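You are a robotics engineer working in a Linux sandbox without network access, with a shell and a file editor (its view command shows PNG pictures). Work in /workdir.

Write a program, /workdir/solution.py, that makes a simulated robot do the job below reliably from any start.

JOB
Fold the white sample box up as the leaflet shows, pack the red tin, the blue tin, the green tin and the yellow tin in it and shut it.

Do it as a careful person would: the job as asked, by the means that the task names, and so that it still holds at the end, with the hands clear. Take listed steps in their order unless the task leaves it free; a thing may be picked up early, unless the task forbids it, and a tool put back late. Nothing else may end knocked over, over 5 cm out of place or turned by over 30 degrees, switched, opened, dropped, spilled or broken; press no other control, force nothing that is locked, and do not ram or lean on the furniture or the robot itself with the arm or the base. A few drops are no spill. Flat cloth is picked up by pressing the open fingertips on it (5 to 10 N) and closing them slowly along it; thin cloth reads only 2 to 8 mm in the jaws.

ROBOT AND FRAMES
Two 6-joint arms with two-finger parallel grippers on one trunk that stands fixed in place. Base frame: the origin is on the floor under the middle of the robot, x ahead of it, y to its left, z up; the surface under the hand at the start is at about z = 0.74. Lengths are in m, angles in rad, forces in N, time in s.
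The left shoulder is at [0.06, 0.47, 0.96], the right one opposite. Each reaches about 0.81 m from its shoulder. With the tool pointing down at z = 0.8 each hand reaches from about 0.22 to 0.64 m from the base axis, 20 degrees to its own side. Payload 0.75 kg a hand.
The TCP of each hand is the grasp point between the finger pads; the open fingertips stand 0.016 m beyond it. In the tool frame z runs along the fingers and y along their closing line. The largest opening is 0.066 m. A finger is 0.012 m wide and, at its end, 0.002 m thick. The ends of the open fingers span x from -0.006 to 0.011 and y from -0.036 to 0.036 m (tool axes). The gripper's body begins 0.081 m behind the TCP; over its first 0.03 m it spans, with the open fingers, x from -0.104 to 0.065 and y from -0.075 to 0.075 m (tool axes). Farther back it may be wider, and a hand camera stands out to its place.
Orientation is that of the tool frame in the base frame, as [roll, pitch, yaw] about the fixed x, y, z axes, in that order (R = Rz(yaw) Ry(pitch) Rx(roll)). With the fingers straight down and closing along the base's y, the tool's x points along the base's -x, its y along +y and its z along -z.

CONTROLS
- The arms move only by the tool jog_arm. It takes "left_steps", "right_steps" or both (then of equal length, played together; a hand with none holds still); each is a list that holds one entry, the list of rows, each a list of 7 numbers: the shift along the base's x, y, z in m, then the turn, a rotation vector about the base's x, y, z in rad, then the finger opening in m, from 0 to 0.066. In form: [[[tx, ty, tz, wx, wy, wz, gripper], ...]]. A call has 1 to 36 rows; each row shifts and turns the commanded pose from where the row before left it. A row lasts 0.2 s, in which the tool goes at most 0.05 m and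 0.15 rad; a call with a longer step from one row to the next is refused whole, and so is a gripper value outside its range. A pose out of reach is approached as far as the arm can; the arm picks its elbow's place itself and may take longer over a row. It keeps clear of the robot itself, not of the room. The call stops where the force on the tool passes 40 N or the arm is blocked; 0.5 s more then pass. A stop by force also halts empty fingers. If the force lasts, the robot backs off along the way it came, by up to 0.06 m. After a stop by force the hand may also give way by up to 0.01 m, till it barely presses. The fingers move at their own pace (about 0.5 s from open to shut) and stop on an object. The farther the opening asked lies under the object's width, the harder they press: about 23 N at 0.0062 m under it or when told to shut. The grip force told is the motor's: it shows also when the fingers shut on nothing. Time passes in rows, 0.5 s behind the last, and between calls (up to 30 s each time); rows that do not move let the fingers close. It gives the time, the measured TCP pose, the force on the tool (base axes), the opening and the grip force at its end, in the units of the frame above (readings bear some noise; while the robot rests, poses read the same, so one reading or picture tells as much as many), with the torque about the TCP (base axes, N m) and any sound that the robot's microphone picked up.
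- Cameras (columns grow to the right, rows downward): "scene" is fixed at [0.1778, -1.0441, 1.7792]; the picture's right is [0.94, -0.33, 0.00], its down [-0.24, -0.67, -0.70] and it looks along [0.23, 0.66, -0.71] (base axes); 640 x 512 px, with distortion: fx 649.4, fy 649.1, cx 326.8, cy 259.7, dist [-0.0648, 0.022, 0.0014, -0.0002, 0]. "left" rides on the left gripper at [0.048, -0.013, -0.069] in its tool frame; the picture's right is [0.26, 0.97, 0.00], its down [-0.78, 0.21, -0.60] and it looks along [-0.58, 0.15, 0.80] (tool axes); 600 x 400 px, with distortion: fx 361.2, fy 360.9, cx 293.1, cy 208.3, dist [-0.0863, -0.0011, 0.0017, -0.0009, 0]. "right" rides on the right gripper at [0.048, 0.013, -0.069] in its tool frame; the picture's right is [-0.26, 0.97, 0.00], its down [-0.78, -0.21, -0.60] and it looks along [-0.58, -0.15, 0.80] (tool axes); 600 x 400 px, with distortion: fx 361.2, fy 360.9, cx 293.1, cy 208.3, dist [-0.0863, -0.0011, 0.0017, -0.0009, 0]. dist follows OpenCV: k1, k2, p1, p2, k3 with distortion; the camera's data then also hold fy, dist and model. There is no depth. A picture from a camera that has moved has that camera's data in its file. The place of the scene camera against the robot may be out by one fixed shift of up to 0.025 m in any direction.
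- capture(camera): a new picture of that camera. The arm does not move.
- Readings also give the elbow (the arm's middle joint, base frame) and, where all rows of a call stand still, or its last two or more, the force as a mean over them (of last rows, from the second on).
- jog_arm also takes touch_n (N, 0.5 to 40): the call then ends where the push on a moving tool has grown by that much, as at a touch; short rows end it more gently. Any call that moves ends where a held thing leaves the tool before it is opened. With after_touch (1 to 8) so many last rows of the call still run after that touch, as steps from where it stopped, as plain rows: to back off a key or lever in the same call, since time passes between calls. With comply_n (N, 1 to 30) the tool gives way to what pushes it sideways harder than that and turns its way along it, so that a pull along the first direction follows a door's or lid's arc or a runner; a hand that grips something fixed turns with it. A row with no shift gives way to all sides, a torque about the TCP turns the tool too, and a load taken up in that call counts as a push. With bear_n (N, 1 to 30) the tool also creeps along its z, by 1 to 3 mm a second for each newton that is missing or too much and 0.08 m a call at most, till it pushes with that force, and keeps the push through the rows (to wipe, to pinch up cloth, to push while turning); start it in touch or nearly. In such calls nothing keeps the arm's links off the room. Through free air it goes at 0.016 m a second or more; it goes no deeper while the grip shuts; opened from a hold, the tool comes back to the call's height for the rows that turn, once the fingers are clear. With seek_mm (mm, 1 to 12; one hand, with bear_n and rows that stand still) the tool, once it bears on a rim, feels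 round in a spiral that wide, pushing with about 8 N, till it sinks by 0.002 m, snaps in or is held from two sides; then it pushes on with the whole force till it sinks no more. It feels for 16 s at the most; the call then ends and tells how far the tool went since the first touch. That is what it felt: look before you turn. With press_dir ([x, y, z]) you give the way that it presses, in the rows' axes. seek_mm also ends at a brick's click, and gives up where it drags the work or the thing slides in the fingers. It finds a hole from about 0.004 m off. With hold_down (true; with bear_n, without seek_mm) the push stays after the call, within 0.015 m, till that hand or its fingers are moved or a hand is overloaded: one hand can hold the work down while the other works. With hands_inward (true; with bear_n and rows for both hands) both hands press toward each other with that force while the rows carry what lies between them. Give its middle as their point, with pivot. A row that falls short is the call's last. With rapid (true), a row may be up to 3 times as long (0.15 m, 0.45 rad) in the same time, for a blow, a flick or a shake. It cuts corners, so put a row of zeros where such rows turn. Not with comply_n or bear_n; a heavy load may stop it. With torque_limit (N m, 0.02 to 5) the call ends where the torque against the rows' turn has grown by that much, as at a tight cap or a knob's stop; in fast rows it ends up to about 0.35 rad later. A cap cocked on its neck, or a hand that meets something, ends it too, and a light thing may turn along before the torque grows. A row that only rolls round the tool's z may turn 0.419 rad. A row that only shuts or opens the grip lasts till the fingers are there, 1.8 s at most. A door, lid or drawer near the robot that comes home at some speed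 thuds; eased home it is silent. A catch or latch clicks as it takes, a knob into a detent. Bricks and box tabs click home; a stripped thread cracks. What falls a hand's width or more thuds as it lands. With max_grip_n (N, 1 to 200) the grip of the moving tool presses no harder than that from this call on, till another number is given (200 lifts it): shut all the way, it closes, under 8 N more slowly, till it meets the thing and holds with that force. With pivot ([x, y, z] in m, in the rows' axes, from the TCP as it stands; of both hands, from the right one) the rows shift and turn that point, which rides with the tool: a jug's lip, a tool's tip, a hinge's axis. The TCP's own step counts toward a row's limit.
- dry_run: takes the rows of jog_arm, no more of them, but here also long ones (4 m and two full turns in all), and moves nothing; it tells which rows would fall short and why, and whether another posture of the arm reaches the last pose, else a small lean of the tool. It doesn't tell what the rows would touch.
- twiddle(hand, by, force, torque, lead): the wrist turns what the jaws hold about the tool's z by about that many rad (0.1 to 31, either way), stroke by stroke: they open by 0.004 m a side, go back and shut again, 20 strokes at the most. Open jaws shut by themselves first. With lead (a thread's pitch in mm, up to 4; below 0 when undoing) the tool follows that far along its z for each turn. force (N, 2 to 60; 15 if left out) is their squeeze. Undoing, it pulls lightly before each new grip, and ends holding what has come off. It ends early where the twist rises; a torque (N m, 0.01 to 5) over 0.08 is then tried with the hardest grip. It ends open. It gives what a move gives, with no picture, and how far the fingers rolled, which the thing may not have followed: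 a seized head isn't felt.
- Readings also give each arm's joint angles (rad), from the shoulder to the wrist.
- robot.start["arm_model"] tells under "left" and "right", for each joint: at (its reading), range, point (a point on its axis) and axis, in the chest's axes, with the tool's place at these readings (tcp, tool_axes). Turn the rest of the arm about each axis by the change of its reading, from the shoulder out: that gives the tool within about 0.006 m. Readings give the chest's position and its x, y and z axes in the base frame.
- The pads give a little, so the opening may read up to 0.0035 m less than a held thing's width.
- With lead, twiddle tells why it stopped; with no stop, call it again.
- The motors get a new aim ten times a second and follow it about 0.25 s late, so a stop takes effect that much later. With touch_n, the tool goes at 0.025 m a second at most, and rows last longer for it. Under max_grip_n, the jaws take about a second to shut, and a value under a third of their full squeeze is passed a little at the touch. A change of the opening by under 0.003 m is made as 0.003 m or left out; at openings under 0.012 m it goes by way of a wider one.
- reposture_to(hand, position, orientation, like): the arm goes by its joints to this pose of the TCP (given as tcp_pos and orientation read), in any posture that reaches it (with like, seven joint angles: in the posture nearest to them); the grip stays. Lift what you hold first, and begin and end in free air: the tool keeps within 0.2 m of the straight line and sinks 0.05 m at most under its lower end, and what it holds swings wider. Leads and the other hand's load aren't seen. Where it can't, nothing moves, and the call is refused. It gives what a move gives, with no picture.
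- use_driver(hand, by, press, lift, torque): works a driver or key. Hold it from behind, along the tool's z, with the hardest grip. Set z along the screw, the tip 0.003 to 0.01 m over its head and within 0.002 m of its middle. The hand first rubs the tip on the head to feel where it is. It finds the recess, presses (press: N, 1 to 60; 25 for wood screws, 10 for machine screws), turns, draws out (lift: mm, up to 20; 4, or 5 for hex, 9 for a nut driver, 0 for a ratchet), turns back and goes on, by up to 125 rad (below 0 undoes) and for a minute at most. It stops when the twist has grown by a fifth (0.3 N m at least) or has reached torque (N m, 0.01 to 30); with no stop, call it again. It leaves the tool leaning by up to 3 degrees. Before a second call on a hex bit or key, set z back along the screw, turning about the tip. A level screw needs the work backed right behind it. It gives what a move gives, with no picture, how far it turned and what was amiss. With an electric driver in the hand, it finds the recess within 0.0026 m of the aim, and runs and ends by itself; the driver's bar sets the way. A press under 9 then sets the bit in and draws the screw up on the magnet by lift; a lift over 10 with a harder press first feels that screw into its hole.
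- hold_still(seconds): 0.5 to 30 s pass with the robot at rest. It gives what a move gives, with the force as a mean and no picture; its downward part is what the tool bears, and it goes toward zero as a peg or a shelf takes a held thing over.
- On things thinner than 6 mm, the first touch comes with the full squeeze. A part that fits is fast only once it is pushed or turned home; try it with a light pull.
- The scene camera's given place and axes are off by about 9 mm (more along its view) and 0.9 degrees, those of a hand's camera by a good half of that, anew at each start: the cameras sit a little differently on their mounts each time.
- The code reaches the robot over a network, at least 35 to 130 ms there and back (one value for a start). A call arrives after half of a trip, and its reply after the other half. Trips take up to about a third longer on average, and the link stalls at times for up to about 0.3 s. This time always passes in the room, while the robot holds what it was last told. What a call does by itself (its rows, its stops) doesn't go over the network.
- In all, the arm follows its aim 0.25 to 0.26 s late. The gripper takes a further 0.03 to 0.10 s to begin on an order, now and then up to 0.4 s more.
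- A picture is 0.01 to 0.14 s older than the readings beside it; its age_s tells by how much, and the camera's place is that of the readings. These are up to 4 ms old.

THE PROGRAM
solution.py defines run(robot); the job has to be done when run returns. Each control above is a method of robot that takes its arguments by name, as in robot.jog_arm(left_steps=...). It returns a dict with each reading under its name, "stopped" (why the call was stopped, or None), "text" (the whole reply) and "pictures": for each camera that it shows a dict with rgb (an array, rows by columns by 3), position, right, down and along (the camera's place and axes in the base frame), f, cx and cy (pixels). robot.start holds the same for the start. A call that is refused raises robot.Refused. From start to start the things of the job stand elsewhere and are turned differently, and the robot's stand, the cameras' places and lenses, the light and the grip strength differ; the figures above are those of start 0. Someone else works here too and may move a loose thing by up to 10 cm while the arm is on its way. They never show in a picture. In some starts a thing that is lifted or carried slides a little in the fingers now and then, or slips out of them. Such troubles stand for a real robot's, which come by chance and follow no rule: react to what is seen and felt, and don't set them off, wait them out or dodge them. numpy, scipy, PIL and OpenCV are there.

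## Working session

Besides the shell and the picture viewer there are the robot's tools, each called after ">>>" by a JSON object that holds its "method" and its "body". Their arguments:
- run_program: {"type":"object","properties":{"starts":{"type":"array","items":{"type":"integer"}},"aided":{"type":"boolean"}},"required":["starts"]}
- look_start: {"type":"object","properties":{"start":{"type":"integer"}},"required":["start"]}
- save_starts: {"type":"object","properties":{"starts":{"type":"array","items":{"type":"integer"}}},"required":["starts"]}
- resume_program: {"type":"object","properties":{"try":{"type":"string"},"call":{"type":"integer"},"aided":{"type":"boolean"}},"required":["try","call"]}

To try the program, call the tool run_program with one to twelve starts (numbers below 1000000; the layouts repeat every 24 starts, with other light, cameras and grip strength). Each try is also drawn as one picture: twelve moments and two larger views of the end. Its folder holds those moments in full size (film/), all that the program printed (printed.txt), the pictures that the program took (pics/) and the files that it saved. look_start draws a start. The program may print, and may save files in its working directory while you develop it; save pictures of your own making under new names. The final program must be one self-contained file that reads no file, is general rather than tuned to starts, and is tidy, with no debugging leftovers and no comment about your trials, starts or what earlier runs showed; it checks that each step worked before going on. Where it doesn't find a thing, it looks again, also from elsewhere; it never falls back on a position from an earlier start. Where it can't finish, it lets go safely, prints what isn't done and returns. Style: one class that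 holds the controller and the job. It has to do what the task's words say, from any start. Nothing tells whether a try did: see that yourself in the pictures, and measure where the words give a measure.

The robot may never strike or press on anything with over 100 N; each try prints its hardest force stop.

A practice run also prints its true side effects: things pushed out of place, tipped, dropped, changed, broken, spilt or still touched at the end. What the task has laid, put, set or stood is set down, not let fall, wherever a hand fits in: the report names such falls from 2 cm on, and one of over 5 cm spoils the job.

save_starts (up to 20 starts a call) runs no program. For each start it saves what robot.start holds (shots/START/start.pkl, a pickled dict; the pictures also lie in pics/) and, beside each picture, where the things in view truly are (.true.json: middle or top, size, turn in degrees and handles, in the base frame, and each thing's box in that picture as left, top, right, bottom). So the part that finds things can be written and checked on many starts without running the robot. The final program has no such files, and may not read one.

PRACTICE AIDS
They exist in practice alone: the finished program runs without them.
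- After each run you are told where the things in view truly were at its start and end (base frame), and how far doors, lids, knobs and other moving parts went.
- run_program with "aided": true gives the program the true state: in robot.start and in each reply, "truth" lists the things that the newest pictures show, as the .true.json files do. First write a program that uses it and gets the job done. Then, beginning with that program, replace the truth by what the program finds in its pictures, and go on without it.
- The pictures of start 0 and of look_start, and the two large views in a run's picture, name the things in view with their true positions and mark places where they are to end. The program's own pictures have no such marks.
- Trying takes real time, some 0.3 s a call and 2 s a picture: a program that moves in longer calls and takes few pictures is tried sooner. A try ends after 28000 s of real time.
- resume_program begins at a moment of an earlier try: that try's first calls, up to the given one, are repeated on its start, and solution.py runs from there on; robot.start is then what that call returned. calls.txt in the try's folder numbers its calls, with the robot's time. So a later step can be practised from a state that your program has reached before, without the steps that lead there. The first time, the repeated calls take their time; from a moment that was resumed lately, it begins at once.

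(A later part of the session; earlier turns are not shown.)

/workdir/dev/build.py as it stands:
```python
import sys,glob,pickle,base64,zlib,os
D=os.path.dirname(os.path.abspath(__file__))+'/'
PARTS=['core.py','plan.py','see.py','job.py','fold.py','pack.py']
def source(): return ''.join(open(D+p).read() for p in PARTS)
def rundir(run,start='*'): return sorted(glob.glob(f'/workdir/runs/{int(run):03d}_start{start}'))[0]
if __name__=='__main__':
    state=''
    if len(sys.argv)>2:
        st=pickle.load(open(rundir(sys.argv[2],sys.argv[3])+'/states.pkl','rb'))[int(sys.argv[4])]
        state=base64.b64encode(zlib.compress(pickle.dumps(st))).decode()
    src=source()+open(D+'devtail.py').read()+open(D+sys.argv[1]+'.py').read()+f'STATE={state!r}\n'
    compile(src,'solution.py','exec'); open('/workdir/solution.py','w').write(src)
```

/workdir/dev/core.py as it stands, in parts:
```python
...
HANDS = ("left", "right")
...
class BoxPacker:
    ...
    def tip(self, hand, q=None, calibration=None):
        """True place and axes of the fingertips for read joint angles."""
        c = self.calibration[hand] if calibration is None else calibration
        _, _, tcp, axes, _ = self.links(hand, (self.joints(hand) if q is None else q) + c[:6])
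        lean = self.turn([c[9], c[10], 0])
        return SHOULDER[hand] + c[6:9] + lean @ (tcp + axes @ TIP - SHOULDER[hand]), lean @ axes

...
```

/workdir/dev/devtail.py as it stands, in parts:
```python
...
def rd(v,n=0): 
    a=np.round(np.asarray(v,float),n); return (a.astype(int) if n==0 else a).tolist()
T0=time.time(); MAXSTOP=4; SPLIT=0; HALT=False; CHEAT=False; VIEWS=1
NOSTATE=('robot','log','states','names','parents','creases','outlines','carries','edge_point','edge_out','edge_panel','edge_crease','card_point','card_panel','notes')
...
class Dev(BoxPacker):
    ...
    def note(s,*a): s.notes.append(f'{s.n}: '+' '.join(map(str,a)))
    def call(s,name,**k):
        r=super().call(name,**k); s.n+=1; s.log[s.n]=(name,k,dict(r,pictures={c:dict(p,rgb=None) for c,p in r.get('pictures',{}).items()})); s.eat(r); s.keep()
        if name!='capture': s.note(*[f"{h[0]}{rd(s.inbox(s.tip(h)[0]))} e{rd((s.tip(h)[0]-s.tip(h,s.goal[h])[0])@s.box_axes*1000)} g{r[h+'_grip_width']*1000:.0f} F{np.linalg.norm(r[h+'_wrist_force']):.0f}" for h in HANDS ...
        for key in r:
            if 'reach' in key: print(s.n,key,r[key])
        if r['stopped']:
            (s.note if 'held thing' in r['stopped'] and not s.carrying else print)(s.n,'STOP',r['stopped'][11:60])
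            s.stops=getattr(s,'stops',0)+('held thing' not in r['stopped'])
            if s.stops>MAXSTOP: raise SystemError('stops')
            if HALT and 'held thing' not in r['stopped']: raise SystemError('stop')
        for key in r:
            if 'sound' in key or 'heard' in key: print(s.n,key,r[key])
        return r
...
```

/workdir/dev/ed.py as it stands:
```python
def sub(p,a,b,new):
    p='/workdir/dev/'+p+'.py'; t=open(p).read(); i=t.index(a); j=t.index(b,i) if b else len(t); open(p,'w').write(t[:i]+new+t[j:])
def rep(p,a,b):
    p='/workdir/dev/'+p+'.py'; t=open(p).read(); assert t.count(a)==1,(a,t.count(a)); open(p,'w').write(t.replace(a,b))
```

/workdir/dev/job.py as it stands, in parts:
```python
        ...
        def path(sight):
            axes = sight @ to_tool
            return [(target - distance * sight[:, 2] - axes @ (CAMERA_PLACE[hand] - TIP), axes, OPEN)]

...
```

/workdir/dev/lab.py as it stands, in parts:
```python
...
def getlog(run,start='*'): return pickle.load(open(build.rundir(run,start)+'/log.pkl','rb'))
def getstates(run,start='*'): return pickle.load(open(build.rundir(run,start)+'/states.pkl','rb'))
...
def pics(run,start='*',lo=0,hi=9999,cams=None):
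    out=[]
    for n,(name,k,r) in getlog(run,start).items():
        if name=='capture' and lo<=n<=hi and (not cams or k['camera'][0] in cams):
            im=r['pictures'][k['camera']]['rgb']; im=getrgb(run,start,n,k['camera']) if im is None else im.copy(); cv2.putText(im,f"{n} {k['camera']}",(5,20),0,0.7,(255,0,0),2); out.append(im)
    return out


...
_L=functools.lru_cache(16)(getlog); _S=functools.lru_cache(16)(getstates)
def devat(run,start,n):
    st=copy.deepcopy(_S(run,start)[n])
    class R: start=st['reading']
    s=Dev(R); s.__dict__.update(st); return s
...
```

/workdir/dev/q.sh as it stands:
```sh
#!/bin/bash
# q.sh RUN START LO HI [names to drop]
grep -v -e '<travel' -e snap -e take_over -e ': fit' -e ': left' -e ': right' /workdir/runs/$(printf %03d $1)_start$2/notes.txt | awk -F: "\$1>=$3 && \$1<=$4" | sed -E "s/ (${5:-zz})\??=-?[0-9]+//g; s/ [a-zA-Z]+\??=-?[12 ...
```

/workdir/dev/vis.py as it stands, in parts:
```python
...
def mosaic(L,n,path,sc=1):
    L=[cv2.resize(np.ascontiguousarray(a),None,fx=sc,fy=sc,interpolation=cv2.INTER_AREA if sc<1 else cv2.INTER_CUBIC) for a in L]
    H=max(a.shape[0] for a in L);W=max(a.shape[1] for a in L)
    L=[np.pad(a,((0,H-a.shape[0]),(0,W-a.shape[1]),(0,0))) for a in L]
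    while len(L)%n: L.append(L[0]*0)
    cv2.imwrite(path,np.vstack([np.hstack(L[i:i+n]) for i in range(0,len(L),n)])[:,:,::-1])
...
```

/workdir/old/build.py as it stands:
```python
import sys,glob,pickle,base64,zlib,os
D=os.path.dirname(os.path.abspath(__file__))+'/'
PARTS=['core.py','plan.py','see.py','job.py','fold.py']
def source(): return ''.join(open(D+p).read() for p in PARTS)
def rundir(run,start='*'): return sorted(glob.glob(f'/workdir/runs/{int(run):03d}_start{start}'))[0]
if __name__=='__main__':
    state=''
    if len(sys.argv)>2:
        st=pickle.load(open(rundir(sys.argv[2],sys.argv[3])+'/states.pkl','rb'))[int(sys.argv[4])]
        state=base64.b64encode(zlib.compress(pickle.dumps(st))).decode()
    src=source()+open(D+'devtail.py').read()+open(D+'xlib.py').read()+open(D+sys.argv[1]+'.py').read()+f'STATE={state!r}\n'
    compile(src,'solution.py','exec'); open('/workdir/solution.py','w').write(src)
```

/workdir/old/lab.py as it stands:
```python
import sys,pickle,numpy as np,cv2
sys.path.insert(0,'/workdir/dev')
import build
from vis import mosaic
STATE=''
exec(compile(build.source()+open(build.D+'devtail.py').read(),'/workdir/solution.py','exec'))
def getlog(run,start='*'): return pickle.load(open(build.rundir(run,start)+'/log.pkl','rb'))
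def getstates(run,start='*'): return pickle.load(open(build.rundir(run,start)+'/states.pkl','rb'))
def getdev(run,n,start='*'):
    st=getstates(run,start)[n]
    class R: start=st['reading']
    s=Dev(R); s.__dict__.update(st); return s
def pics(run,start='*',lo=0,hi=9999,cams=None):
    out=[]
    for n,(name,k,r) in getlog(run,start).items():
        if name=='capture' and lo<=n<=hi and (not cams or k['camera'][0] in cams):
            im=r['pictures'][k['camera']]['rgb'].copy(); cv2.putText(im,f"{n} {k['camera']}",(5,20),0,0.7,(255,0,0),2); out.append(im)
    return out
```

```bash
cd /workdir; dev/q.sh 51 2 34 369 'sL|sR' 130 | grep -v refit | awk 'NR%1==0' | head -120
```

```text
34: tins [('red', [-16, -2]), ('blue', [-16, -3]), ('green', [-18, -4]), ('yellow', [-20, -5])]
34: STEP 2 bring_blank 105 9
41: l[-90, 312, 3] e[1, 2, -59] g0 F14 r[-66, 29, 1] e[1, -2, -61] g0 F17 box [410, -6, 742] y-1 <slide_blank
42: l[-91, 311, 61] e[0, 0, 0] g0 F9 r[-68, 33, 58] e[-1, 1, -3] g0 F9 box [412, -7, 742] y-2 <slide_blank
53: cloth 2835 83 -14 [518, 50, 743]
58: r[-51, 51, 4] e[-1, 1, 2] g0 F15 box [412, -8, 742] y-2 <hold
59: r[-51, 52, 2] e[-1, 2, 0] g0 F30 box [412, -7, 742] y-2 <hold
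63: l[149, 66, 6] e[-1, 0, -2] g6 F21 r[-51, 51, 3] e[0, 3, 1] g0 F24 box [412, -6, 741] y-2 <pull_cloth
64: l[155, 73, 10] e[-4, -1, -4] g6 F20 r[-51, 51, 3] e[0, 3, 1] g0 F22 box [413, -6, 742] y-2 <pull_cloth
65: l[164, 60, 10] e[-2, 2, -3] g6 F28 r[-48, 50, 3] e[2, 2, 1] g0 F24 box [413, -9, 741] y-5 <pull_cloth
66: l[165, 66, 8] e[-8, -8, -5] g6 F23 r[-48, 51, 3] e[2, 3, 1] g0 F22 box [415, -8, 742] y-4 <pull_cloth
67: l[170, 57, 9] e[-5, -2, -4] g6 F34 r[-45, 50, 4] e[6, 2, 1] g0 F20 box [416, -11, 742] y-6 <pull_cloth
68: l[171, 65, 6] e[-8, -9, -7] g6 F28 r[-45, 50, 4] e[5, 2, 1] g0 F20 box [418, -9, 742] y-4 <pull_cloth
69: l[177, 57, 9] e[-5, -2, -4] g6 F38 r[-42, 49, 4] e[8, 1, 1] g0 F22 box [419, -12, 742] y-6 <pull_cloth
70: l[177, 65, 4] e[-9, -11, -9] g6 F33 r[-43, 49, 3] e[7, 1, 0] g0 F19 box [422, -9, 742] y-4 <pull_cloth
71: l[178, 53, 8] e[-9, -6, -5] g6 F3 r[-40, 48, 4] e[10, 0, 2] g0 F2 box [424, -13, 743] y-6 t1 <pull_cloth
74: l[154, 61, 49] e[0, -1, 0] g18 F23 r[-41, 48, 3] e[9, 0, 1] g0 F19 box [430, -14, 742] y-7 <back_off
76: r[-52, 48, 70] e[-2, 0, -3] g0 F8 box [427, -9, 745] y-2 t2 <lift_off
85: cloth 2894 32 -12 [534, 50, 743]
91: l[-34, 268, 61] e[-2, 1, -1] g0 F10 r[-13, -133, 59] e[0, 1, -3] g0 F9 box [429, 12, 744] y4 t1 <slide_blank
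97: l[-10, 251, 60] e[-1, 1, -2] g0 F9 r[-32, -151, 59] e[-1, 1, -3] g0 F8 box [421, 7, 744] y3 t1 <slide_blank
102: r[-49, 52, 4] e[1, 2, 2] g0 F12 box [432, 17, 743] y10 t1 <hold
103: r[-49, 52, 2] e[1, 2, 0] g0 F20 box [432, 17, 742] y10 t1 <hold
107: l[151, 59, 7] e[0, 1, -1] g5 F20 r[-56, 47, 2] e[2, 2, 0] g0 F21 box [434, 21, 742] y13 <pull_cloth
108: l[165, 68, 16] e[3, 3, 2] g5 F9 r[-56, 47, 2] e[2, 2, 0] g0 F20 box [434, 22, 742] y13 <pull_cloth
109: l[173, 50, 15] e[2, 4, 2] g5 F25 r[-55, 46, 2] e[2, 1, 0] g0 F20 box [433, 16, 741] y10 <pull_cloth
110: l[181, 59, 12] e[-4, -1, -1] g5 F21 r[-55, 46, 2] e[3, 1, 0] g0 F22 box [432, 16, 742] y9 <pull_cloth
111: l[185, 44, 14] e[-3, 0, 0] g4 F30 r[-54, 45, 2] e[4, 0, 0] g0 F22 box [432, 11, 742] y5 <pull_cloth
112: l[188, 50, 12] e[-10, -8, -2] g4 F24 r[-53, 45, 2] e[4, 0, 0] g0 F21 box [432, 10, 742] y5 <pull_cloth
113: l[190, 39, 14] e[-7, -3, 1] g4 F36 r[-53, 44, 2] e[5, -1, 0] g0 F22 box [432, 8, 742] y3 <pull_cloth
114: l[191, 45, 13] e[-12, -12, -1] g4 F26 r[-53, 44, 2] e[5, -1, 0] g0 F19 box [432, 8, 742] y3 <pull_cloth
115: l[193, 36, 14] e[-8, -6, 0] g4 F39 r[-53, 44, 2] e[5, -1, 0] g0 F22 box [432, 6, 742] y2 <pull_cloth
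116: l[193, 43, 13] e[-14, -13, -1] g4 F25 r[-53, 44, 2] e[5, -1, 0] g0 F22 box [433, 7, 742] y2 <pull_cloth
117: l[191, 33, 13] e[-11, -8, -1] g4 F13 r[-52, 44, 3] e[6, -1, 1] g0 F2 box [437, 6, 742] y1 t1 <pull_cloth
120: l[171, 42, 56] e[1, 1, 0] g16 F22 r[-53, 44, 2] e[5, -1, 0] g0 F18 box [446, 8, 742] y1 <back_off
122: r[-59, 46, 69] e[-1, 1, -4] g0 F7 box [444, 23, 742] y7 <lift_off
131: cloth 3014 82 -10 [542, 102, 743]
137: l[-4, 235, 1] e[1, 1, -61] g0 F6 r[-60, -165, 9] e[-2, -1, -53] g0 F13 box [408, -4, 743] y0 <slide_blank
138: l[-4, 233, 61] e[1, -1, -1] g0 F9 r[-60, -164, 60] e[-2, 0, -2] g0 F9 box [428, 28, 743] y10 t1 <slide_blank
144: l[37, 232, 3] e[1, 1, -60] g0 F13 r[-70, -160, 1] e[0, -2, -60] g0 F11 box [422, 4, 744] y4 t1 <slide_blank
145: l[37, 232, 61] e[2, 1, -1] g0 F9 r[-72, -157, 59] e[-2, 0, -3] g0 F9 box [425, 5, 744] y5 t1 <slide_blank
151: l[-1, 257, 62] e[0, 1, 0] g0 F9 r[-31, -145, 59] e[-2, 0, -3] g0 F9 box [417, 3, 743] y3 t1 <slide_blank
156: r[-50, 51, 4] e[0, 1, 2] g0 F14 box [406, -12, 743] y-5 t1 beR=-4 <hold
157: r[-50, 51, 2] e[0, 1, 0] g0 F22 box [405, -12, 742] y-6 <hold
161: l[151, 62, 9] e[0, 1, 1] g3 F23 r[-46, 58, 3] e[0, 2, 0] g0 F22 box [406, -11, 741] y-5 <pull_cloth
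162: l[165, 74, 18] e[5, 4, 5] g3 F8 r[-46, 58, 3] e[0, 2, 0] g0 F23 box [406, -11, 741] y-5 <pull_cloth
163: l[181, 60, 18] e[4, 4, 5] g3 F27 r[-46, 58, 3] e[0, 2, 0] g0 F21 box [406, -11, 742] y-5 <pull_cloth
164: l[197, 78, 22] e[7, 4, 8] g3 F28 r[-46, 58, 2] e[0, 2, 0] g0 F23 box [406, -11, 741] y-5 <pull_cloth
165: l[216, 66, 20] e[7, 7, 7] g3 F26 r[-46, 58, 3] e[0, 2, 0] g0 F21 box [405, -11, 741] y-5 beR=3 <pull_cloth
166: l[217, 67, 91] e[1, 2, 0] g66 F8 r[-46, 58, 3] e[0, 2, 0] g0 F22 box [405, -11, 742] y-5 <pull_cloth
168: r[-46, 56, 69] e[0, 0, -3] g0 F9 box [407, -10, 743] y-3 t1 <lift_off
177: cloth 2560 9 -3 [522, 54, 743]
182: r[-50, 52, 4] e[0, 2, 2] g0 F16 box [411, -4, 742] y0 t1 <hold
183: r[-50, 53, 3] e[0, 3, 1] g0 F22 box [412, -3, 742] y1 <hold
187: l[145, 76, 3] e[-5, 1, -5] g4 F24 r[-50, 49, 3] e[1, 3, 1] g0 F21 box [413, -2, 742] y1 <pull_cloth
188: l[149, 82, 7] e[-7, -2, -6] g4 F26 r[-50, 49, 4] e[1, 4, 2] g0 F19 box [414, 0, 743] y2 t1 beR=-4 <pull_cloth
189: l[154, 73, 8] e[-4, 5, -5] g4 F24 r[-50, 49, 4] e[2, 4, 1] g0 F20 box [414, -1, 743] y1 t1 beR=-4 <pull_cloth
190: l[155, 78, 6] e[-9, -5, -7] g4 F26 r[-50, 49, 3] e[2, 4, 1] g0 F20 box [414, -2, 743] y1 t1 beR=-3 <pull_cloth
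191: l[159, 71, 7] e[-6, 3, -6] g4 F28 r[-49, 49, 4] e[2, 3, 2] g0 F22 box [414, -3, 743] y0 t1 beR=-4 <pull_cloth
192: l[158, 78, 7] e[-11, -5, -6] g4 F26 r[-49, 49, 4] e[2, 4, 2] g0 F21 box [415, -2, 743] y1 t1 beR=-4 <pull_cloth
193: l[161, 70, 8] e[-7, 3, -5] g4 F29 r[-48, 49, 4] e[3, 3, 2] g0 F21 box [415, -3, 744] y0 t2 beR=-4 <pull_cloth
194: l[161, 76, 7] e[-11, -7, -6] g4 F26 r[-49, 49, 4] e[3, 4, 2] g0 F21 box [415, -2, 744] y1 t1 beR=-5 <pull_cloth
195: l[164, 68, 8] e[-7, 1, -5] g4 F31 r[-48, 48, 4] e[4, 3, 2] g0 F21 box [415, -4, 744] y-1 t2 <pull_cloth
196: l[165, 77, 2] e[-9, -6, -12] g4 F30 r[-49, 49, 3] e[2, 4, 1] g0 F21 box [417, -1, 742] y1 t1 <pull_cloth
197: l[168, 68, 8] e[-6, 0, -5] g4 F32 r[-49, 48, 4] e[3, 3, 2] g0 F24 box [417, -3, 745] y0 t2 <pull_cloth
198: l[169, 79, 0] e[-10, -5, -13] g4 F33 r[-52, 49, 3] e[0, 4, 1] g0 F21 box [420, 0, 742] y1 <pull_cloth
199: l[173, 66, 11] e[-5, -1, -2] g4 F35 r[-50, 48, 5] e[1, 3, 2] g0 F23 box [420, -3, 746] y-1 t3 <pull_cloth
200: l[181, 84, 6] e[-2, 1, -8] g4 F31 r[-53, 50, 4] e[-2, 4, 2] g0 F22 box [433, 5, 745] y1 t2 <pull_cloth
201: l[189, 66, 15] e[-2, -1, 2] g4 F35 r[-53, 49, 4] e[-2, 4, 2] g0 F22 box [432, 0, 750] y-3 t5 <pull_cloth
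202: l[188, 66, 85] e[-1, 0, 1] g66 F7 r[-55, 50, 3] e[-3, 4, 1] g0 F20 box [431, -1, 741] y-3 <pull_cloth
204: r[-53, 44, 70] e[-1, -1, -2] g0 F9 box [436, 31, 742] y9 <lift_off
213: cloth 3211 69 -6 [538, 102, 743]
219: l[7, 231, 2] e[0, 2, -60] g0 F9 r[-53, -171, 2] e[1, -2, -60] g0 F7 box [412, 0, 742] y2 <slide_blank
220: l[8, 232, 62] e[1, 3, 0] g0 F10 r[-53, -170, 59] e[1, -1, -2] g0 F9 box [412, 0, 742] y2 <slide_blank
225: r[-48, 49, 4] e[2, -1, 2] g0 F15 box [412, 0, 742] y2 <hold
226: r[-48, 50, 2] e[2, 0, 0] g0 F24 box [411, -1, 741] y1 <hold
230: l[149, 60, 7] e[-2, 3, -1] g5 F17 r[-48, 50, 3] e[2, 1, 0] g0 F22 box [412, -1, 741] y1 <pull_cloth
231: l[161, 70, 15] e[2, 5, 2] g5 F13 r[-48, 50, 3] e[2, 1, 0] g0 F20 box [412, -1, 741] y1 <pull_cloth
232: l[172, 55, 12] e[1, 6, -1] g5 F28 r[-48, 50, 3] e[2, 1, 0] g0 F21 box [411, -1, 741] y1 <pull_cloth
233: l[178, 65, 9] e[-4, 0, -4] g5 F24 r[-48, 50, 3] e[2, 1, 0] g0 F20 box [411, -1, 741] y0 <pull_cloth
234: l[189, 52, 16] e[2, 3, 3] g5 F28 r[-47, 49, 3] e[4, 0, 0] g0 F22 box [412, -3, 741] y-1 <pull_cloth
235: l[197, 63, 12] e[-3, -2, -2] g5 F22 r[-47, 49, 3] e[4, 0, 0] g0 F21 box [412, -3, 741] y-1 <pull_cloth
236: l[203, 49, 12] e[-4, 0, -2] g5 F41 r[-46, 49, 3] e[5, 0, 0] g0 F21 box [412, -6, 741] y-4 beR=3 <pull_cloth
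237: l[204, 58, 8] e[-9, -7, -5] g5 F31 r[-46, 49, 3] e[4, 0, 0] g0 F21 box [412, -6, 741] y-4 beR=3 <pull_cloth
238: l[203, 50, 3] e[-11, 2, -10] g5 F24 r[-45, 48, 4] e[5, -1, 1] g0 F3 box [421, -9, 742] y-7 <pull_cloth
241: l[183, 58, 46] e[0, -1, -1] g17 F26 r[-46, 50, 3] e[5, 1, 0] g0 F23 box [423, -8, 741] y-7 beR=3 <back_off
243: r[-52, 49, 70] e[-1, -1, -2] g0 F8 box [422, -6, 742] y-5 <lift_off
252: cloth 2087 8 -4 [542, 50, 743]
258: l[-43, 263, 60] e[0, 0, -1] g0 F9 r[-3, -136, 60] e[-1, 1, -2] g0 F10 box [412, 10, 742] y1 <slide_blank
263: r[-50, 51, 5] e[0, 1, 3] g0 F15 box [412, 10, 742] y1 <hold
264: r[-50, 52, 2] e[0, 2, 0] g0 F23 box [413, 11, 741] y2 <hold
268: l[148, 78, 4] e[-4, -2, -4] g6 F21 r[-51, 50, 2] e[0, 2, 0] g0 F21 box [413, 12, 741] y3 <pull_cloth
269: l[152, 83, 8] e[-6, -5, -5] g6 F23 r[-51, 51, 2] e[0, 3, 0] g0 F20 box [414, 15, 741] y4 <pull_cloth
270: l[159, 74, 10] e[-2, 2, -3] g5 F26 r[-50, 51, 2] e[0, 3, 0] g0 F21 box [414, 14, 741] y3 beR=3 <pull_cloth
271: l[162, 81, 9] e[-7, -6, -5] g6 F23 r[-50, 51, 2] e[0, 3, 0] g0 F21 box [414, 13, 741] y3 beR=3 <pull_cloth
272: l[171, 73, 15] e[-1, 1, 1] g4 F24 r[-50, 51, 3] e[0, 3, 0] g0 F21 box [414, 13, 741] y3 beR=3 <pull_cloth
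273: l[174, 80, 9] e[-8, -7, -4] g4 F22 r[-50, 51, 2] e[0, 3, 0] g0 F22 box [414, 13, 741] y3 beR=3 <pull_cloth
274: l[177, 69, 11] e[-7, -3, -3] g4 F31 r[-49, 50, 2] e[1, 2, 0] g0 F20 box [414, 11, 741] y2 beR=3 <pull_cloth
275: l[177, 76, 9] e[-11, -11, -4] g4 F25 r[-49, 50, 2] e[1, 2, 0] g0 F20 box [414, 11, 741] y2 beR=3 <pull_cloth
276: l[179, 67, 11] e[-8, -4, -3] g4 F33 r[-49, 49, 2] e[2, 1, 0] g0 F21 box [414, 10, 741] y1 beR=3 <pull_cloth
277: l[179, 75, 9] e[-11, -12, -4] g4 F25 r[-49, 50, 2] e[2, 2, 0] g0 F23 box [415, 11, 741] y1 beR=3 <pull_cloth
278: l[182, 66, 12] e[-6, -6, -2] g4 F32 r[-49, 50, 3] e[1, 2, 0] g0 F22 box [417, 9, 742] y0 beR=3 <pull_cloth
279: l[183, 74, 9] e[-10, -13, -4] g4 F26 r[-50, 50, 3] e[1, 2, 0] g0 F20 box [418, 11, 742] y1 beR=3 <pull_cloth
280: l[187, 65, 12] e[-6, -6, -2] g4 F38 r[-50, 50, 3] e[1, 2, 0] g0 F23 box [419, 10, 742] y0 beR=3 <pull_cloth
281: l[187, 74, 8] e[-10, -13, -5] g4 F29 r[-51, 50, 2] e[0, 2, 0] g0 F20 box [421, 11, 741] y1 beR=3 <pull_cloth
282: l[189, 65, 12] e[-8, -6, -2] g4 F38 r[-51, 50, 2] e[0, 2, 0] g0 F23 box [421, 10, 742] y0 beR=3 <pull_cloth
283: l[188, 64, 81] e[-1, -1, 0] g66 F8 r[-53, 51, 2] e[-2, 3, 0] g0 F24 box [419, 11, 741] y0 beR=3 <pull_cloth
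285: r[-52, 49, 73] e[-1, 1, 0] g0 F7 box [421, 12, 742] y1 beR=3 <lift_off
294: cloth 2727 12 -5 [530, 82, 743]
300: l[-16, 249, 61] e[0, 1, -1] g0 F9 r[-15, -154, 61] e[0, 0, -1] g0 F9 box [412, 4, 742] y1 beR?=3 <slide_blank
305: r[-50, 51, 6] e[0, 1, 4] g0 F15 box [412, 4, 742] y1 <hold
306: r[-50, 50, 2] e[0, 0, 0] g0 F21 box [413, 6, 741] y2 <hold
310: l[153, 72, 5] e[-1, 2, -3] g4 F20 r[-50, 48, 2] e[0, 0, 0] g0 F21 box [413, 6, 741] y2 beR=4 <pull_cloth
311: l[158, 75, 8] e[-5, -4, -5] g4 F11 r[-50, 49, 3] e[0, 1, 0] g0 F18 box [413, 6, 741] y2 beR=4 <pull_cloth
312: l[164, 65, 8] e[-4, 3, -5] g4 F23 r[-50, 48, 3] e[1, 0, 0] g0 F21 box [413, 4, 741] y0 beR=4 <pull_cloth
313: l[165, 72, 6] e[-9, -6, -7] g4 F24 r[-50, 48, 3] e[1, 0, 0] g0 F18 box [413, 5, 742] y1 beR=4 <pull_cloth
314: l[170, 61, 7] e[-5, -1, -6] g4 F28 r[-48, 47, 3] e[3, 0, 0] g0 F21 box [413, 2, 742] y-1 beR=4 <pull_cloth
315: l[169, 69, 6] e[-11, -9, -7] g4 F25 r[-48, 48, 3] e[3, 0, 0] g0 F19 box [414, 4, 742] y0 beR=4 <pull_cloth
316: l[173, 61, 7] e[-6, -2, -6] g4 F30 r[-47, 47, 3] e[4, -1, 0] g0 F20 box [415, 2, 742] y-1 beR=4 <pull_cloth
317: l[173, 71, 6] e[-11, -8, -7] g4 F24 r[-48, 48, 3] e[3, 0, 0] g0 F18 box [417, 5, 742] y1 <pull_cloth
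```

```bash
cd /workdir; ls runs/051_start2 runs/051_start2/film; python3 - <<'E'
import sys; sys.path.insert(0,'dev')
from lab import *
P=[p for p in pics(51,'2',0,369)]
L=getlog(51,'2'); caps=[n for n,(name,k,r) in L.items() if name=='capture' and n<=369]
print(caps)
want=[caps[0],49,51,81,127,173,209,248,290]
ims=[P[caps.index(min(caps,key=lambda c:abs(c-w)))] for w in want]
mosaic(ims,3,'v/a.png',0.85)
E
```

```text
runs/051_start2:
calls.txt
film
film.png
log.pkl
notes.txt
pics
printed.txt
solution.py
states.pkl

runs/051_start2/film:
00_0s.png
01_61s.png
02_130s.png
03_219s.png
04_349s.png
05_542s.png
06_755s.png
07_983s.png
08_1223s.png
09_1517s.png
10_1868s.png
11_2287s.png
[6, 8, 10, 12, 14, 16, 18, 21, 23, 25, 27, 29, 31, 34, 37, 45, 47, 49, 51, 53, 56, 61, 79, 81, 83, 85, 88, 94, 100, 105, 125, 127, 129, 131, 134, 141, 148, 154, 159, 171, 173, 175, 177, 180, 185, 207, 209, 211, 213, 216, 223, 228, 246, 248, 250, 252, 255, 261, 266, 288, 290, 292, 294, 297, 303, 308, 330, 333, 335, 337, 339, 341, 343, 345, 347, 349, 353, 355, 357, 359, 361, 363, 365, 367, 369]
```

View /workdir/v/a.png

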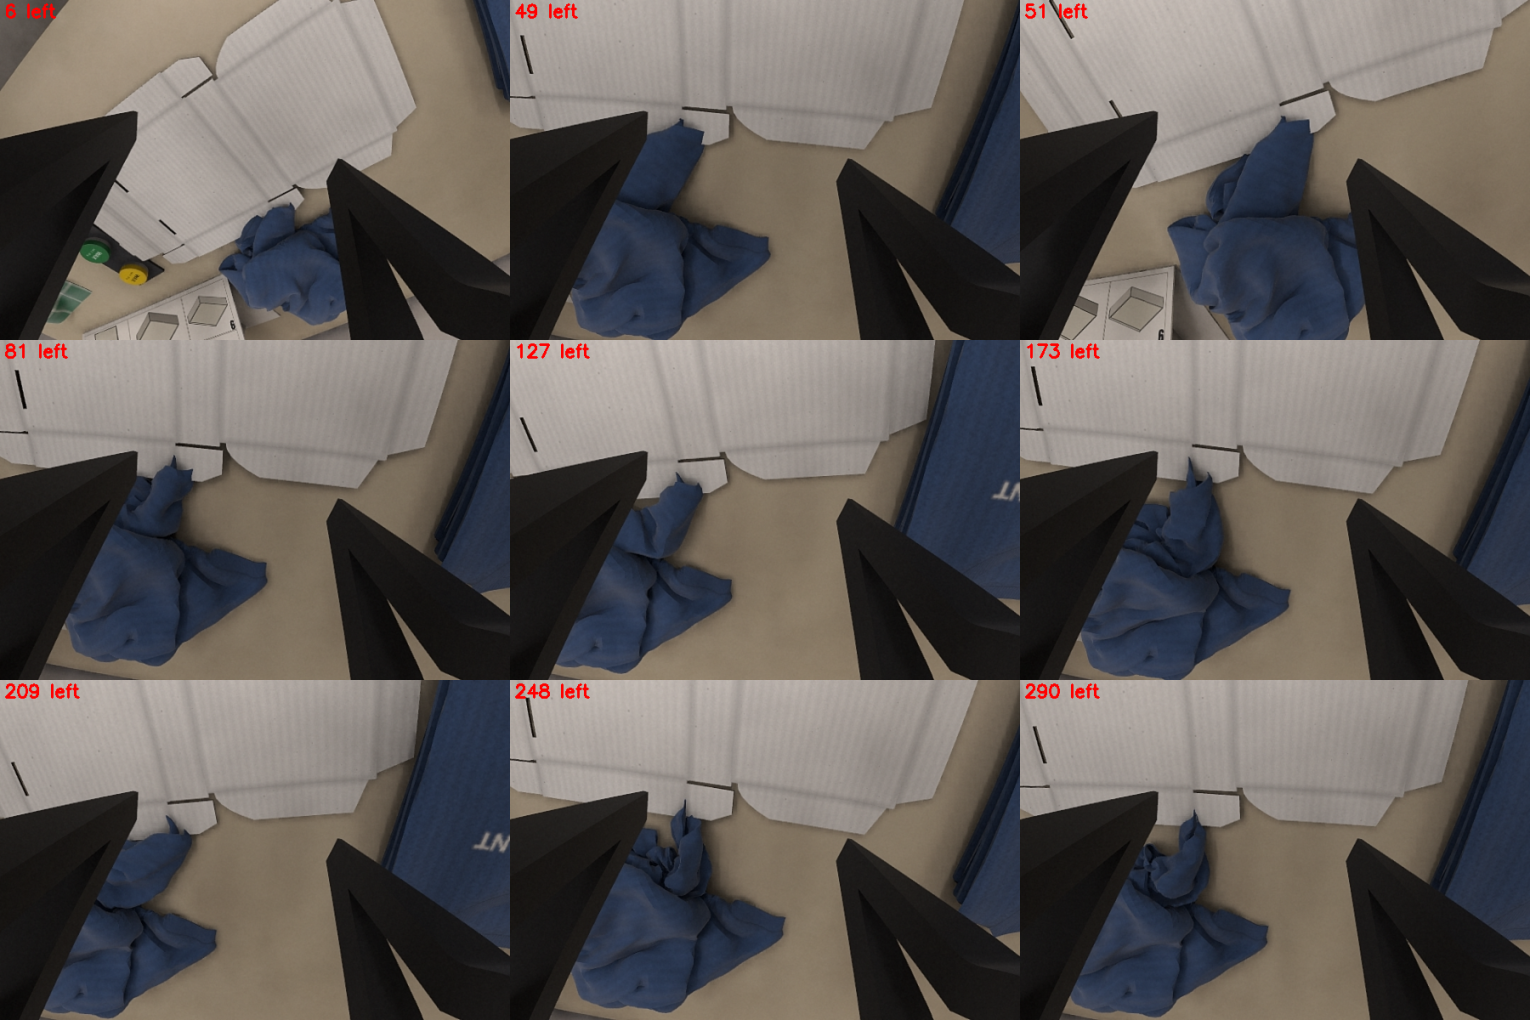

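```bash
cd /workdir; python3 - <<'E'
import sys; sys.path.insert(0,'dev')
from lab import *
L=getlog(51,'2'); caps=[n for n,(name,k,r) in L.items() if name=='capture' and 369<=n<=690]
P=pics(51,'2',369,690)
print(caps)
want=[385,397,412,420,430,454,465,473,483,558,610,646]
ims=[P[caps.index(min(caps,key=lambda c:abs(c-w)))] for w in want]
mosaic(ims,3,'v/a.png',0.8)
S=getstates(51,'2'); last=None
for n in sorted(S):
    t=S[n]['tr'].get('shirt')
    if t and (last is None or np.linalg.norm(np.array(t['centre'])-last)>0.008): last=np.array(t['centre']); print(n,rd(last*1000),end='; ')
print([k for k in S[n]['tr']])
E
```

```text
[369, 372, 380, 387, 392, 397, 399, 401, 406, 408, 412, 417, 422, 424, 430, 432, 434, 439, 441, 447, 449, 454, 459, 465, 467, 473, 475, 477, 483, 485, 490, 495, 502, 504, 506, 512, 514, 518, 523, 529, 531, 537, 539, 545, 547, 558, 560, 565, 570, 577, 579, 585, 587, 593, 595, 597, 603, 605, 610, 612, 614, 620, 622, 628, 630, 632, 638, 640, 645, 647, 649, 653, 659, 661, 663, 665, 667, 671, 679, 681, 684, 686, 688, 690]
['white sample box', 'red tin', 'inside', 'blue tin', 'green tin', 'yellow tin', 'left back ear', 'left side', 'back wall', 'left lid wing', 'lid', 'left front ear', 'tin carrier', 'green cloth', 'front wall', 'wall top', 'inner wall', 'folded blue t-shirt', 'lid flap', 'right lid wing', 'right back ear', 'right side', 'right front ear', 'blue work t-shirt', 'leaflet']
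```

View /workdir/v/a.png

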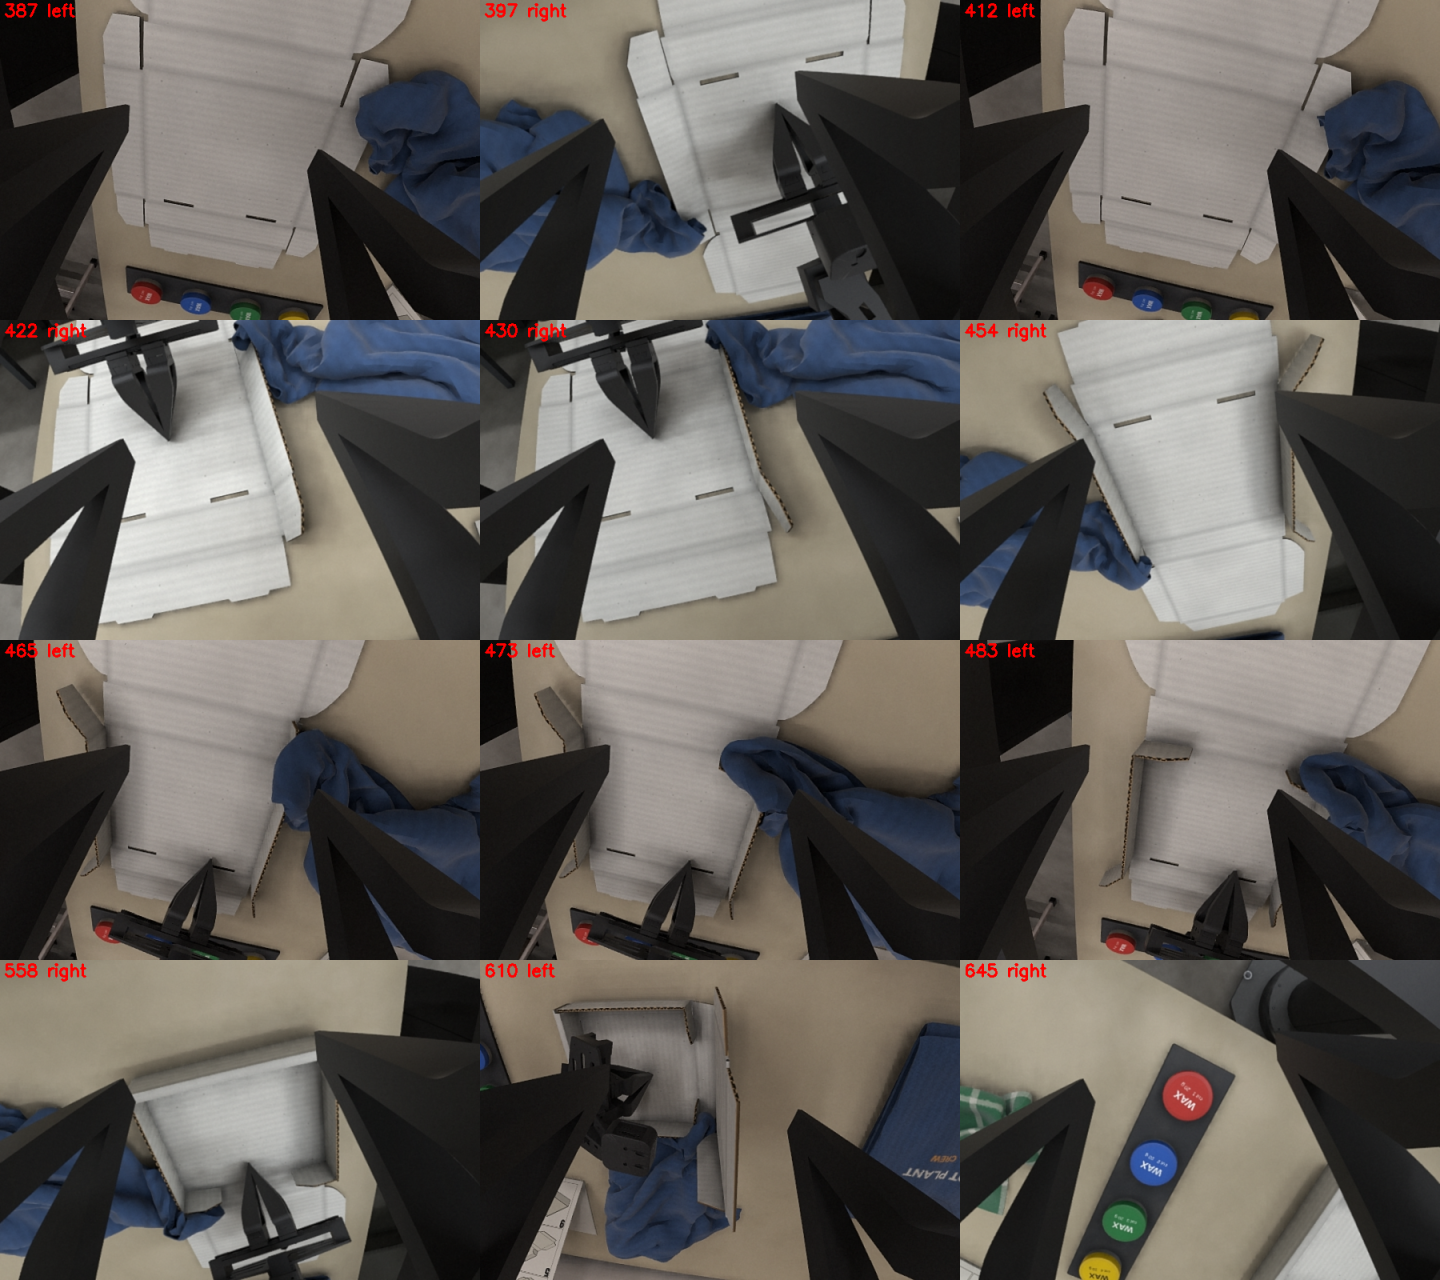

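```bash
cd /workdir
python3 - <<'E'
import sys; sys.path.insert(0,'dev')
from ed import *
rep('devtail',"MAXSTOP=4;","MAXSTOP=4; LIMIT=4200;")
rep('devtail',"    def call(s,name,**k):\n","    def call(s,name,**k):\n        if time.time()-T0>LIMIT: raise SystemError('real time')\n")
rep('devtail',"if 'reach' in key: print(s.n,key,r[key])","if 'reach' in key: s.note(key[:23],r[key]); s.reaches=getattr(s,'reaches',0)+1; s.reaches<3 and print(s.n,key[:23],r[key])")
from lab import *
L=getlog(51,'2'); S=getstates(51,'2')
for n in range(668,690):
    name,k,r=L[n]
    if name!='jog_arm': print(n,name,k.get('camera')); continue
    s=devat(51,'2',n)
    print(n,[ (h[0],len(k[h+'_steps'][0])) for h in HANDS if h+'_steps' in k],'aim',rd(np.degrees(s.aim['right'])),'read',rd(np.degrees(r['right_joint angles'])),rd(s.tip('right')[0]*1000),rd(s.tip('right',s.goal['right'])[0]*1000),[r[x] for x in r if 'reach' in x])
print(L[676][2]['text'][:900])
print(rd(np.degrees(s.calibration['right'][:6]),1),rd(s.box_place*1000))
E
```

```text
668 [('r', 14)] aim [36, 15, 123, -16, 28, -133] read [36, 23, 0, 123, -20, 21, -129] [394, -262, 753] [392, -264, 750] []
669 [('r', 4)] aim [36, 24, 123, -22, 20, -126] read [36, 20, 0, 122, -17, 25, -132] [395, -262, 774] [392, -264, 774] []
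670 [('l', 4)] aim [36, 18, 123, -18, 25, -130] read [36, 20, 0, 122, -17, 25, -132] [395, -262, 775] [392, -264, 774] []
671 capture left
672 [('r', 36)] aim [36, 18, 123, -18, 25, -130] read [43, 29, 0, 98, 1, 36, 16] [416, -131, 798] [444, 27, 772] []
673 [('r', 34)] aim [43, 29, 99, 2, 35, 15] read [48, 63, 0, 38, 13, 67, 132] [451, 31, 778] [444, 27, 772] []
674 [('r', 7)] aim [48, 60, 43, 13, 63, 132] read [48, 65, 0, 40, 13, 64, 131] [448, 30, 751] [444, 27, 746] []
675 [('r', 11)] aim [48, 62, 44, 13, 60, 131] read [48, 61, 0, 36, 13, 71, 133] [450, 30, 806] [444, 27, 806] []
676 [('r', 36)] aim [48, 55, 42, 13, 67, 133] read [48, 65, 0, 17, 12, 89, 136] [446, 27, 864] [429, 5, 930] ['row 3 (row 3: the arm is stretched; short by 0.017 m and 0.017 rad)']
677 [('r', 36)] aim [52, 8, 103, -7, 49, 45] read [48, 69, 0, 12, 11, 92, 133] [446, 23, 853] [429, 5, 930] ['row 2 (row 2: the arm is stretched; short by 0.002 m and 0.07 rad)']
678 [('r', 19)] aim [60, 2, 118, -36, 34, -82] read [51, 65, 0, 16, 4, 93, 122] [434, 14, 857] [429, 5, 930] ['row 7 (row 7: the arm is stretched; short by 0.002 m and 0.087 rad)']
679 capture right
680 [('l', 4)] aim [59, 28, 81, -31, 39, -136] read [51, 66, 0, 18, 4, 92, 122] [433, 13, 843] [429, 5, 930] []
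681 capture left
682 [('r', 36)] aim [59, 28, 81, -31, 39, -136] read [27, 32, 0, 91, 38, 45, 174] [481, -151, 825] [437, -280, 929] ['row 20 (row 20: joint 6 at its end (1 is at the shoulder); short by 0.003 m and 0.052 rad)']
683 [('r', 2)] aim [23, 30, 70, 8, 98, -8] read [27, 32, 0, 92, 38, 44, 174] [481, -153, 825] [437, -280, 929] []
684 capture right
685 [('r', 6)] aim [23, 30, 70, 8, 98, -8] read [32, 25, 0, 103, 42, 41, 170] [413, -131, 837] [371, -259, 929] []
686 capture right
687 [('r', 33)] aim [31, 19, 86, 7, 92, -9] read [30, 69, 0, 12, 10, 106, 89] [530, -157, 840] [537, -252, 930] ['row 23 (row 23: joint 2 at its end (1 is at the shoulder); short by 0.005 m and 0.07 rad)']
688 capture right
689 [('r', 35)] aim [33, 13, 103, -38, 33, -127] read [32, 26, 0, 113, 68, 6, 170] [479, -171, 806] [443, -275, 929] ['row 31 (row 31: joint 6 at its end (1 is at the shoulder); short by 0.006 m and 0.105 rad)']
time_s: 2135.8
left_tcp_pos: [0.2603, 0.0688, 1.0259]
left_orientation: [-2.993, -1.031, -0.461]
left_wrist_force: [0.4, -0.3, -0.2]
left_wrist_torque: [0.01, 0.02, -0.03]
left_grip_width: 0.0658
left_gripper_force: 0.0
left_joint angles: [1.471, 0.077, 0.0, 1.932, -1.189, 1.035, -1.435]
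left_elbow: [0.0681, 0.3879, 1.2551]
right_tcp_pos: [0.4484, 0.023, 0.8836]
right_orientation: [-3.102, -0.269, 1.611]
right_wrist_force: [-9.6, -10.4, -0.4]
right_wrist_torque: [0.21, -0.09, -0.01]
right_grip_width: 0.0658
right_gripper_force: 0.0
right_joint angles: [0.836, 1.129, 0.0, 0.3, 0.216, 1.545, 2.372]
right_elbow: [0.2591, -0.25, 1.0338]
right hand out of reach, approached as far as the arm can: row 3 (row 3: the arm is stretched; short by 0.017 m and 0.017 rad)
right joints allow a turn about the tool's z of: [0.524, -5.411]
chest position: [0.0, -0.0, 0.96]
chest axes: [[1.0, 0.0, 0.0], [0.
[0.4, 0.1, 0.0, -2.2, 1.4, 2.3] [406, -5, 741]
```

```bash
cd /workdir; python3 - <<'E'
import sys; sys.path.insert(0,'dev')
from lab import *
from lab import _L
for st in('2','4','1','10','20'):
    L=_L(51,st); out=[]
    for n,(name,k,r) in L.items():
        if name=='capture' and k['camera']=='right' and n<672:
            s=devat(51,st,n); out.append((n,(s.tip('right')[0]-s.tip('right',s.goal['right'])[0])*1000))
    E=np.array([o[1] for o in out]); N=[o[0] for o in out]
    print(st,[(N[i],rd(E[i:i+6].mean(0),1)) for i in range(0,len(N),6)])
E
```

```text
2 [(21, [0.3, -0.2, -0.1]), (34, [-0.7, 0.4, 0.9]), (141, [-0.1, -0.1, 0.5]), (255, [0.5, -0.0, 3.1]), (357, [2.9, -0.6, 4.7]), (369, [2.6, -1.0, 1.5]), (408, [2.3, -1.2, 1.3]), (434, [1.9, -0.8, 0.8]), (495, [3.3, -0.2, 0.2]), (523, [4.7, 0.4, 2.2]), (547, [4.3, 2.2, 2.7]), (659, [4.7, 1.0, 2.4])]
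4 [(22, [-0.2, 0.2, -0.8]), (36, [-0.4, 0.1, -0.3]), (90, [-0.4, 0.3, -0.2]), (111, [-1.3, 0.4, -2.4]), (132, [-1.8, 0.5, -1.0]), (157, [-1.3, 1.2, -0.1]), (180, [-1.6, 2.7, 1.4]), (231, [-1.7, 3.4, 1.2]), (262, [-1.5, 1.4, 0.1]), (376, [-1.5, -0.2, 0.1]), (412, [-0.6, -0.6, 1.8])]
1 [(22, [0.2, -0.1, -0.5]), (34, [-0.2, -0.0, -0.4]), (88, [-0.1, -0.4, -0.8]), (109, [-0.3, 0.1, -2.4]), (130, [-0.6, 1.4, -2.4]), (163, [-0.2, 1.5, -2.9]), (184, [-0.4, 0.7, -2.8]), (220, [-1.9, -0.5, -1.8]), (241, [-2.9, -0.3, -0.4]), (269, [-3.8, -0.9, -1.2]), (288, [-4.6, -1.2, -0.3]), (343, [-4.0, -1.8, -0.2]), (370, [-2.9, -1.2, 2.2]), (394, [-2.7, -1.4, 4.7]), (418, [-2.0, -0.9, 7.4]), (450, [-1.3, -0.8, 9.8]), (474, [-0.3, -1.2, 11.6]), (498, [1.2, -0.4, 14.6])]
10 [(24, [-0.1, -0.5, -0.7]), (37, [-0.3, -1.2, -0.1]), (97, [-0.4, -0.8, -0.1]), (118, [-0.0, -1.0, -0.3]), (143, [0.2, -0.7, 0.2]), (167, [-0.3, -0.6, 0.1]), (219, [0.2, -0.7, -0.0]), (250, [-0.5, 0.1, -0.8]), (294, [-0.7, 0.3, 0.2]), (344, [-0.5, 0.4, 1.0]), (388, [-0.6, 0.3, -0.4]), (440, [-0.1, -0.6, -0.9])]
20 [(22, [-0.2, 0.2, -0.9]), (35, [-0.2, 0.1, -0.1]), (122, [-0.1, -0.8, -0.9]), (147, [0.1, -0.5, -0.3]), (168, [1.0, -0.8, 2.0]), (189, [2.7, -0.5, 2.2]), (221, [2.5, -0.4, 2.0]), (244, [3.3, -0.1, 2.1]), (295, [3.0, -0.0, 2.3]), (333, [2.2, 0.6, 0.9]), (366, [-0.7, -0.1, -1.4]), (406, [-1.0, -0.3, -0.6]), (455, [-0.3, -0.1, -0.9]), (493, [-0.5, 0.1, -1.6])]
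```

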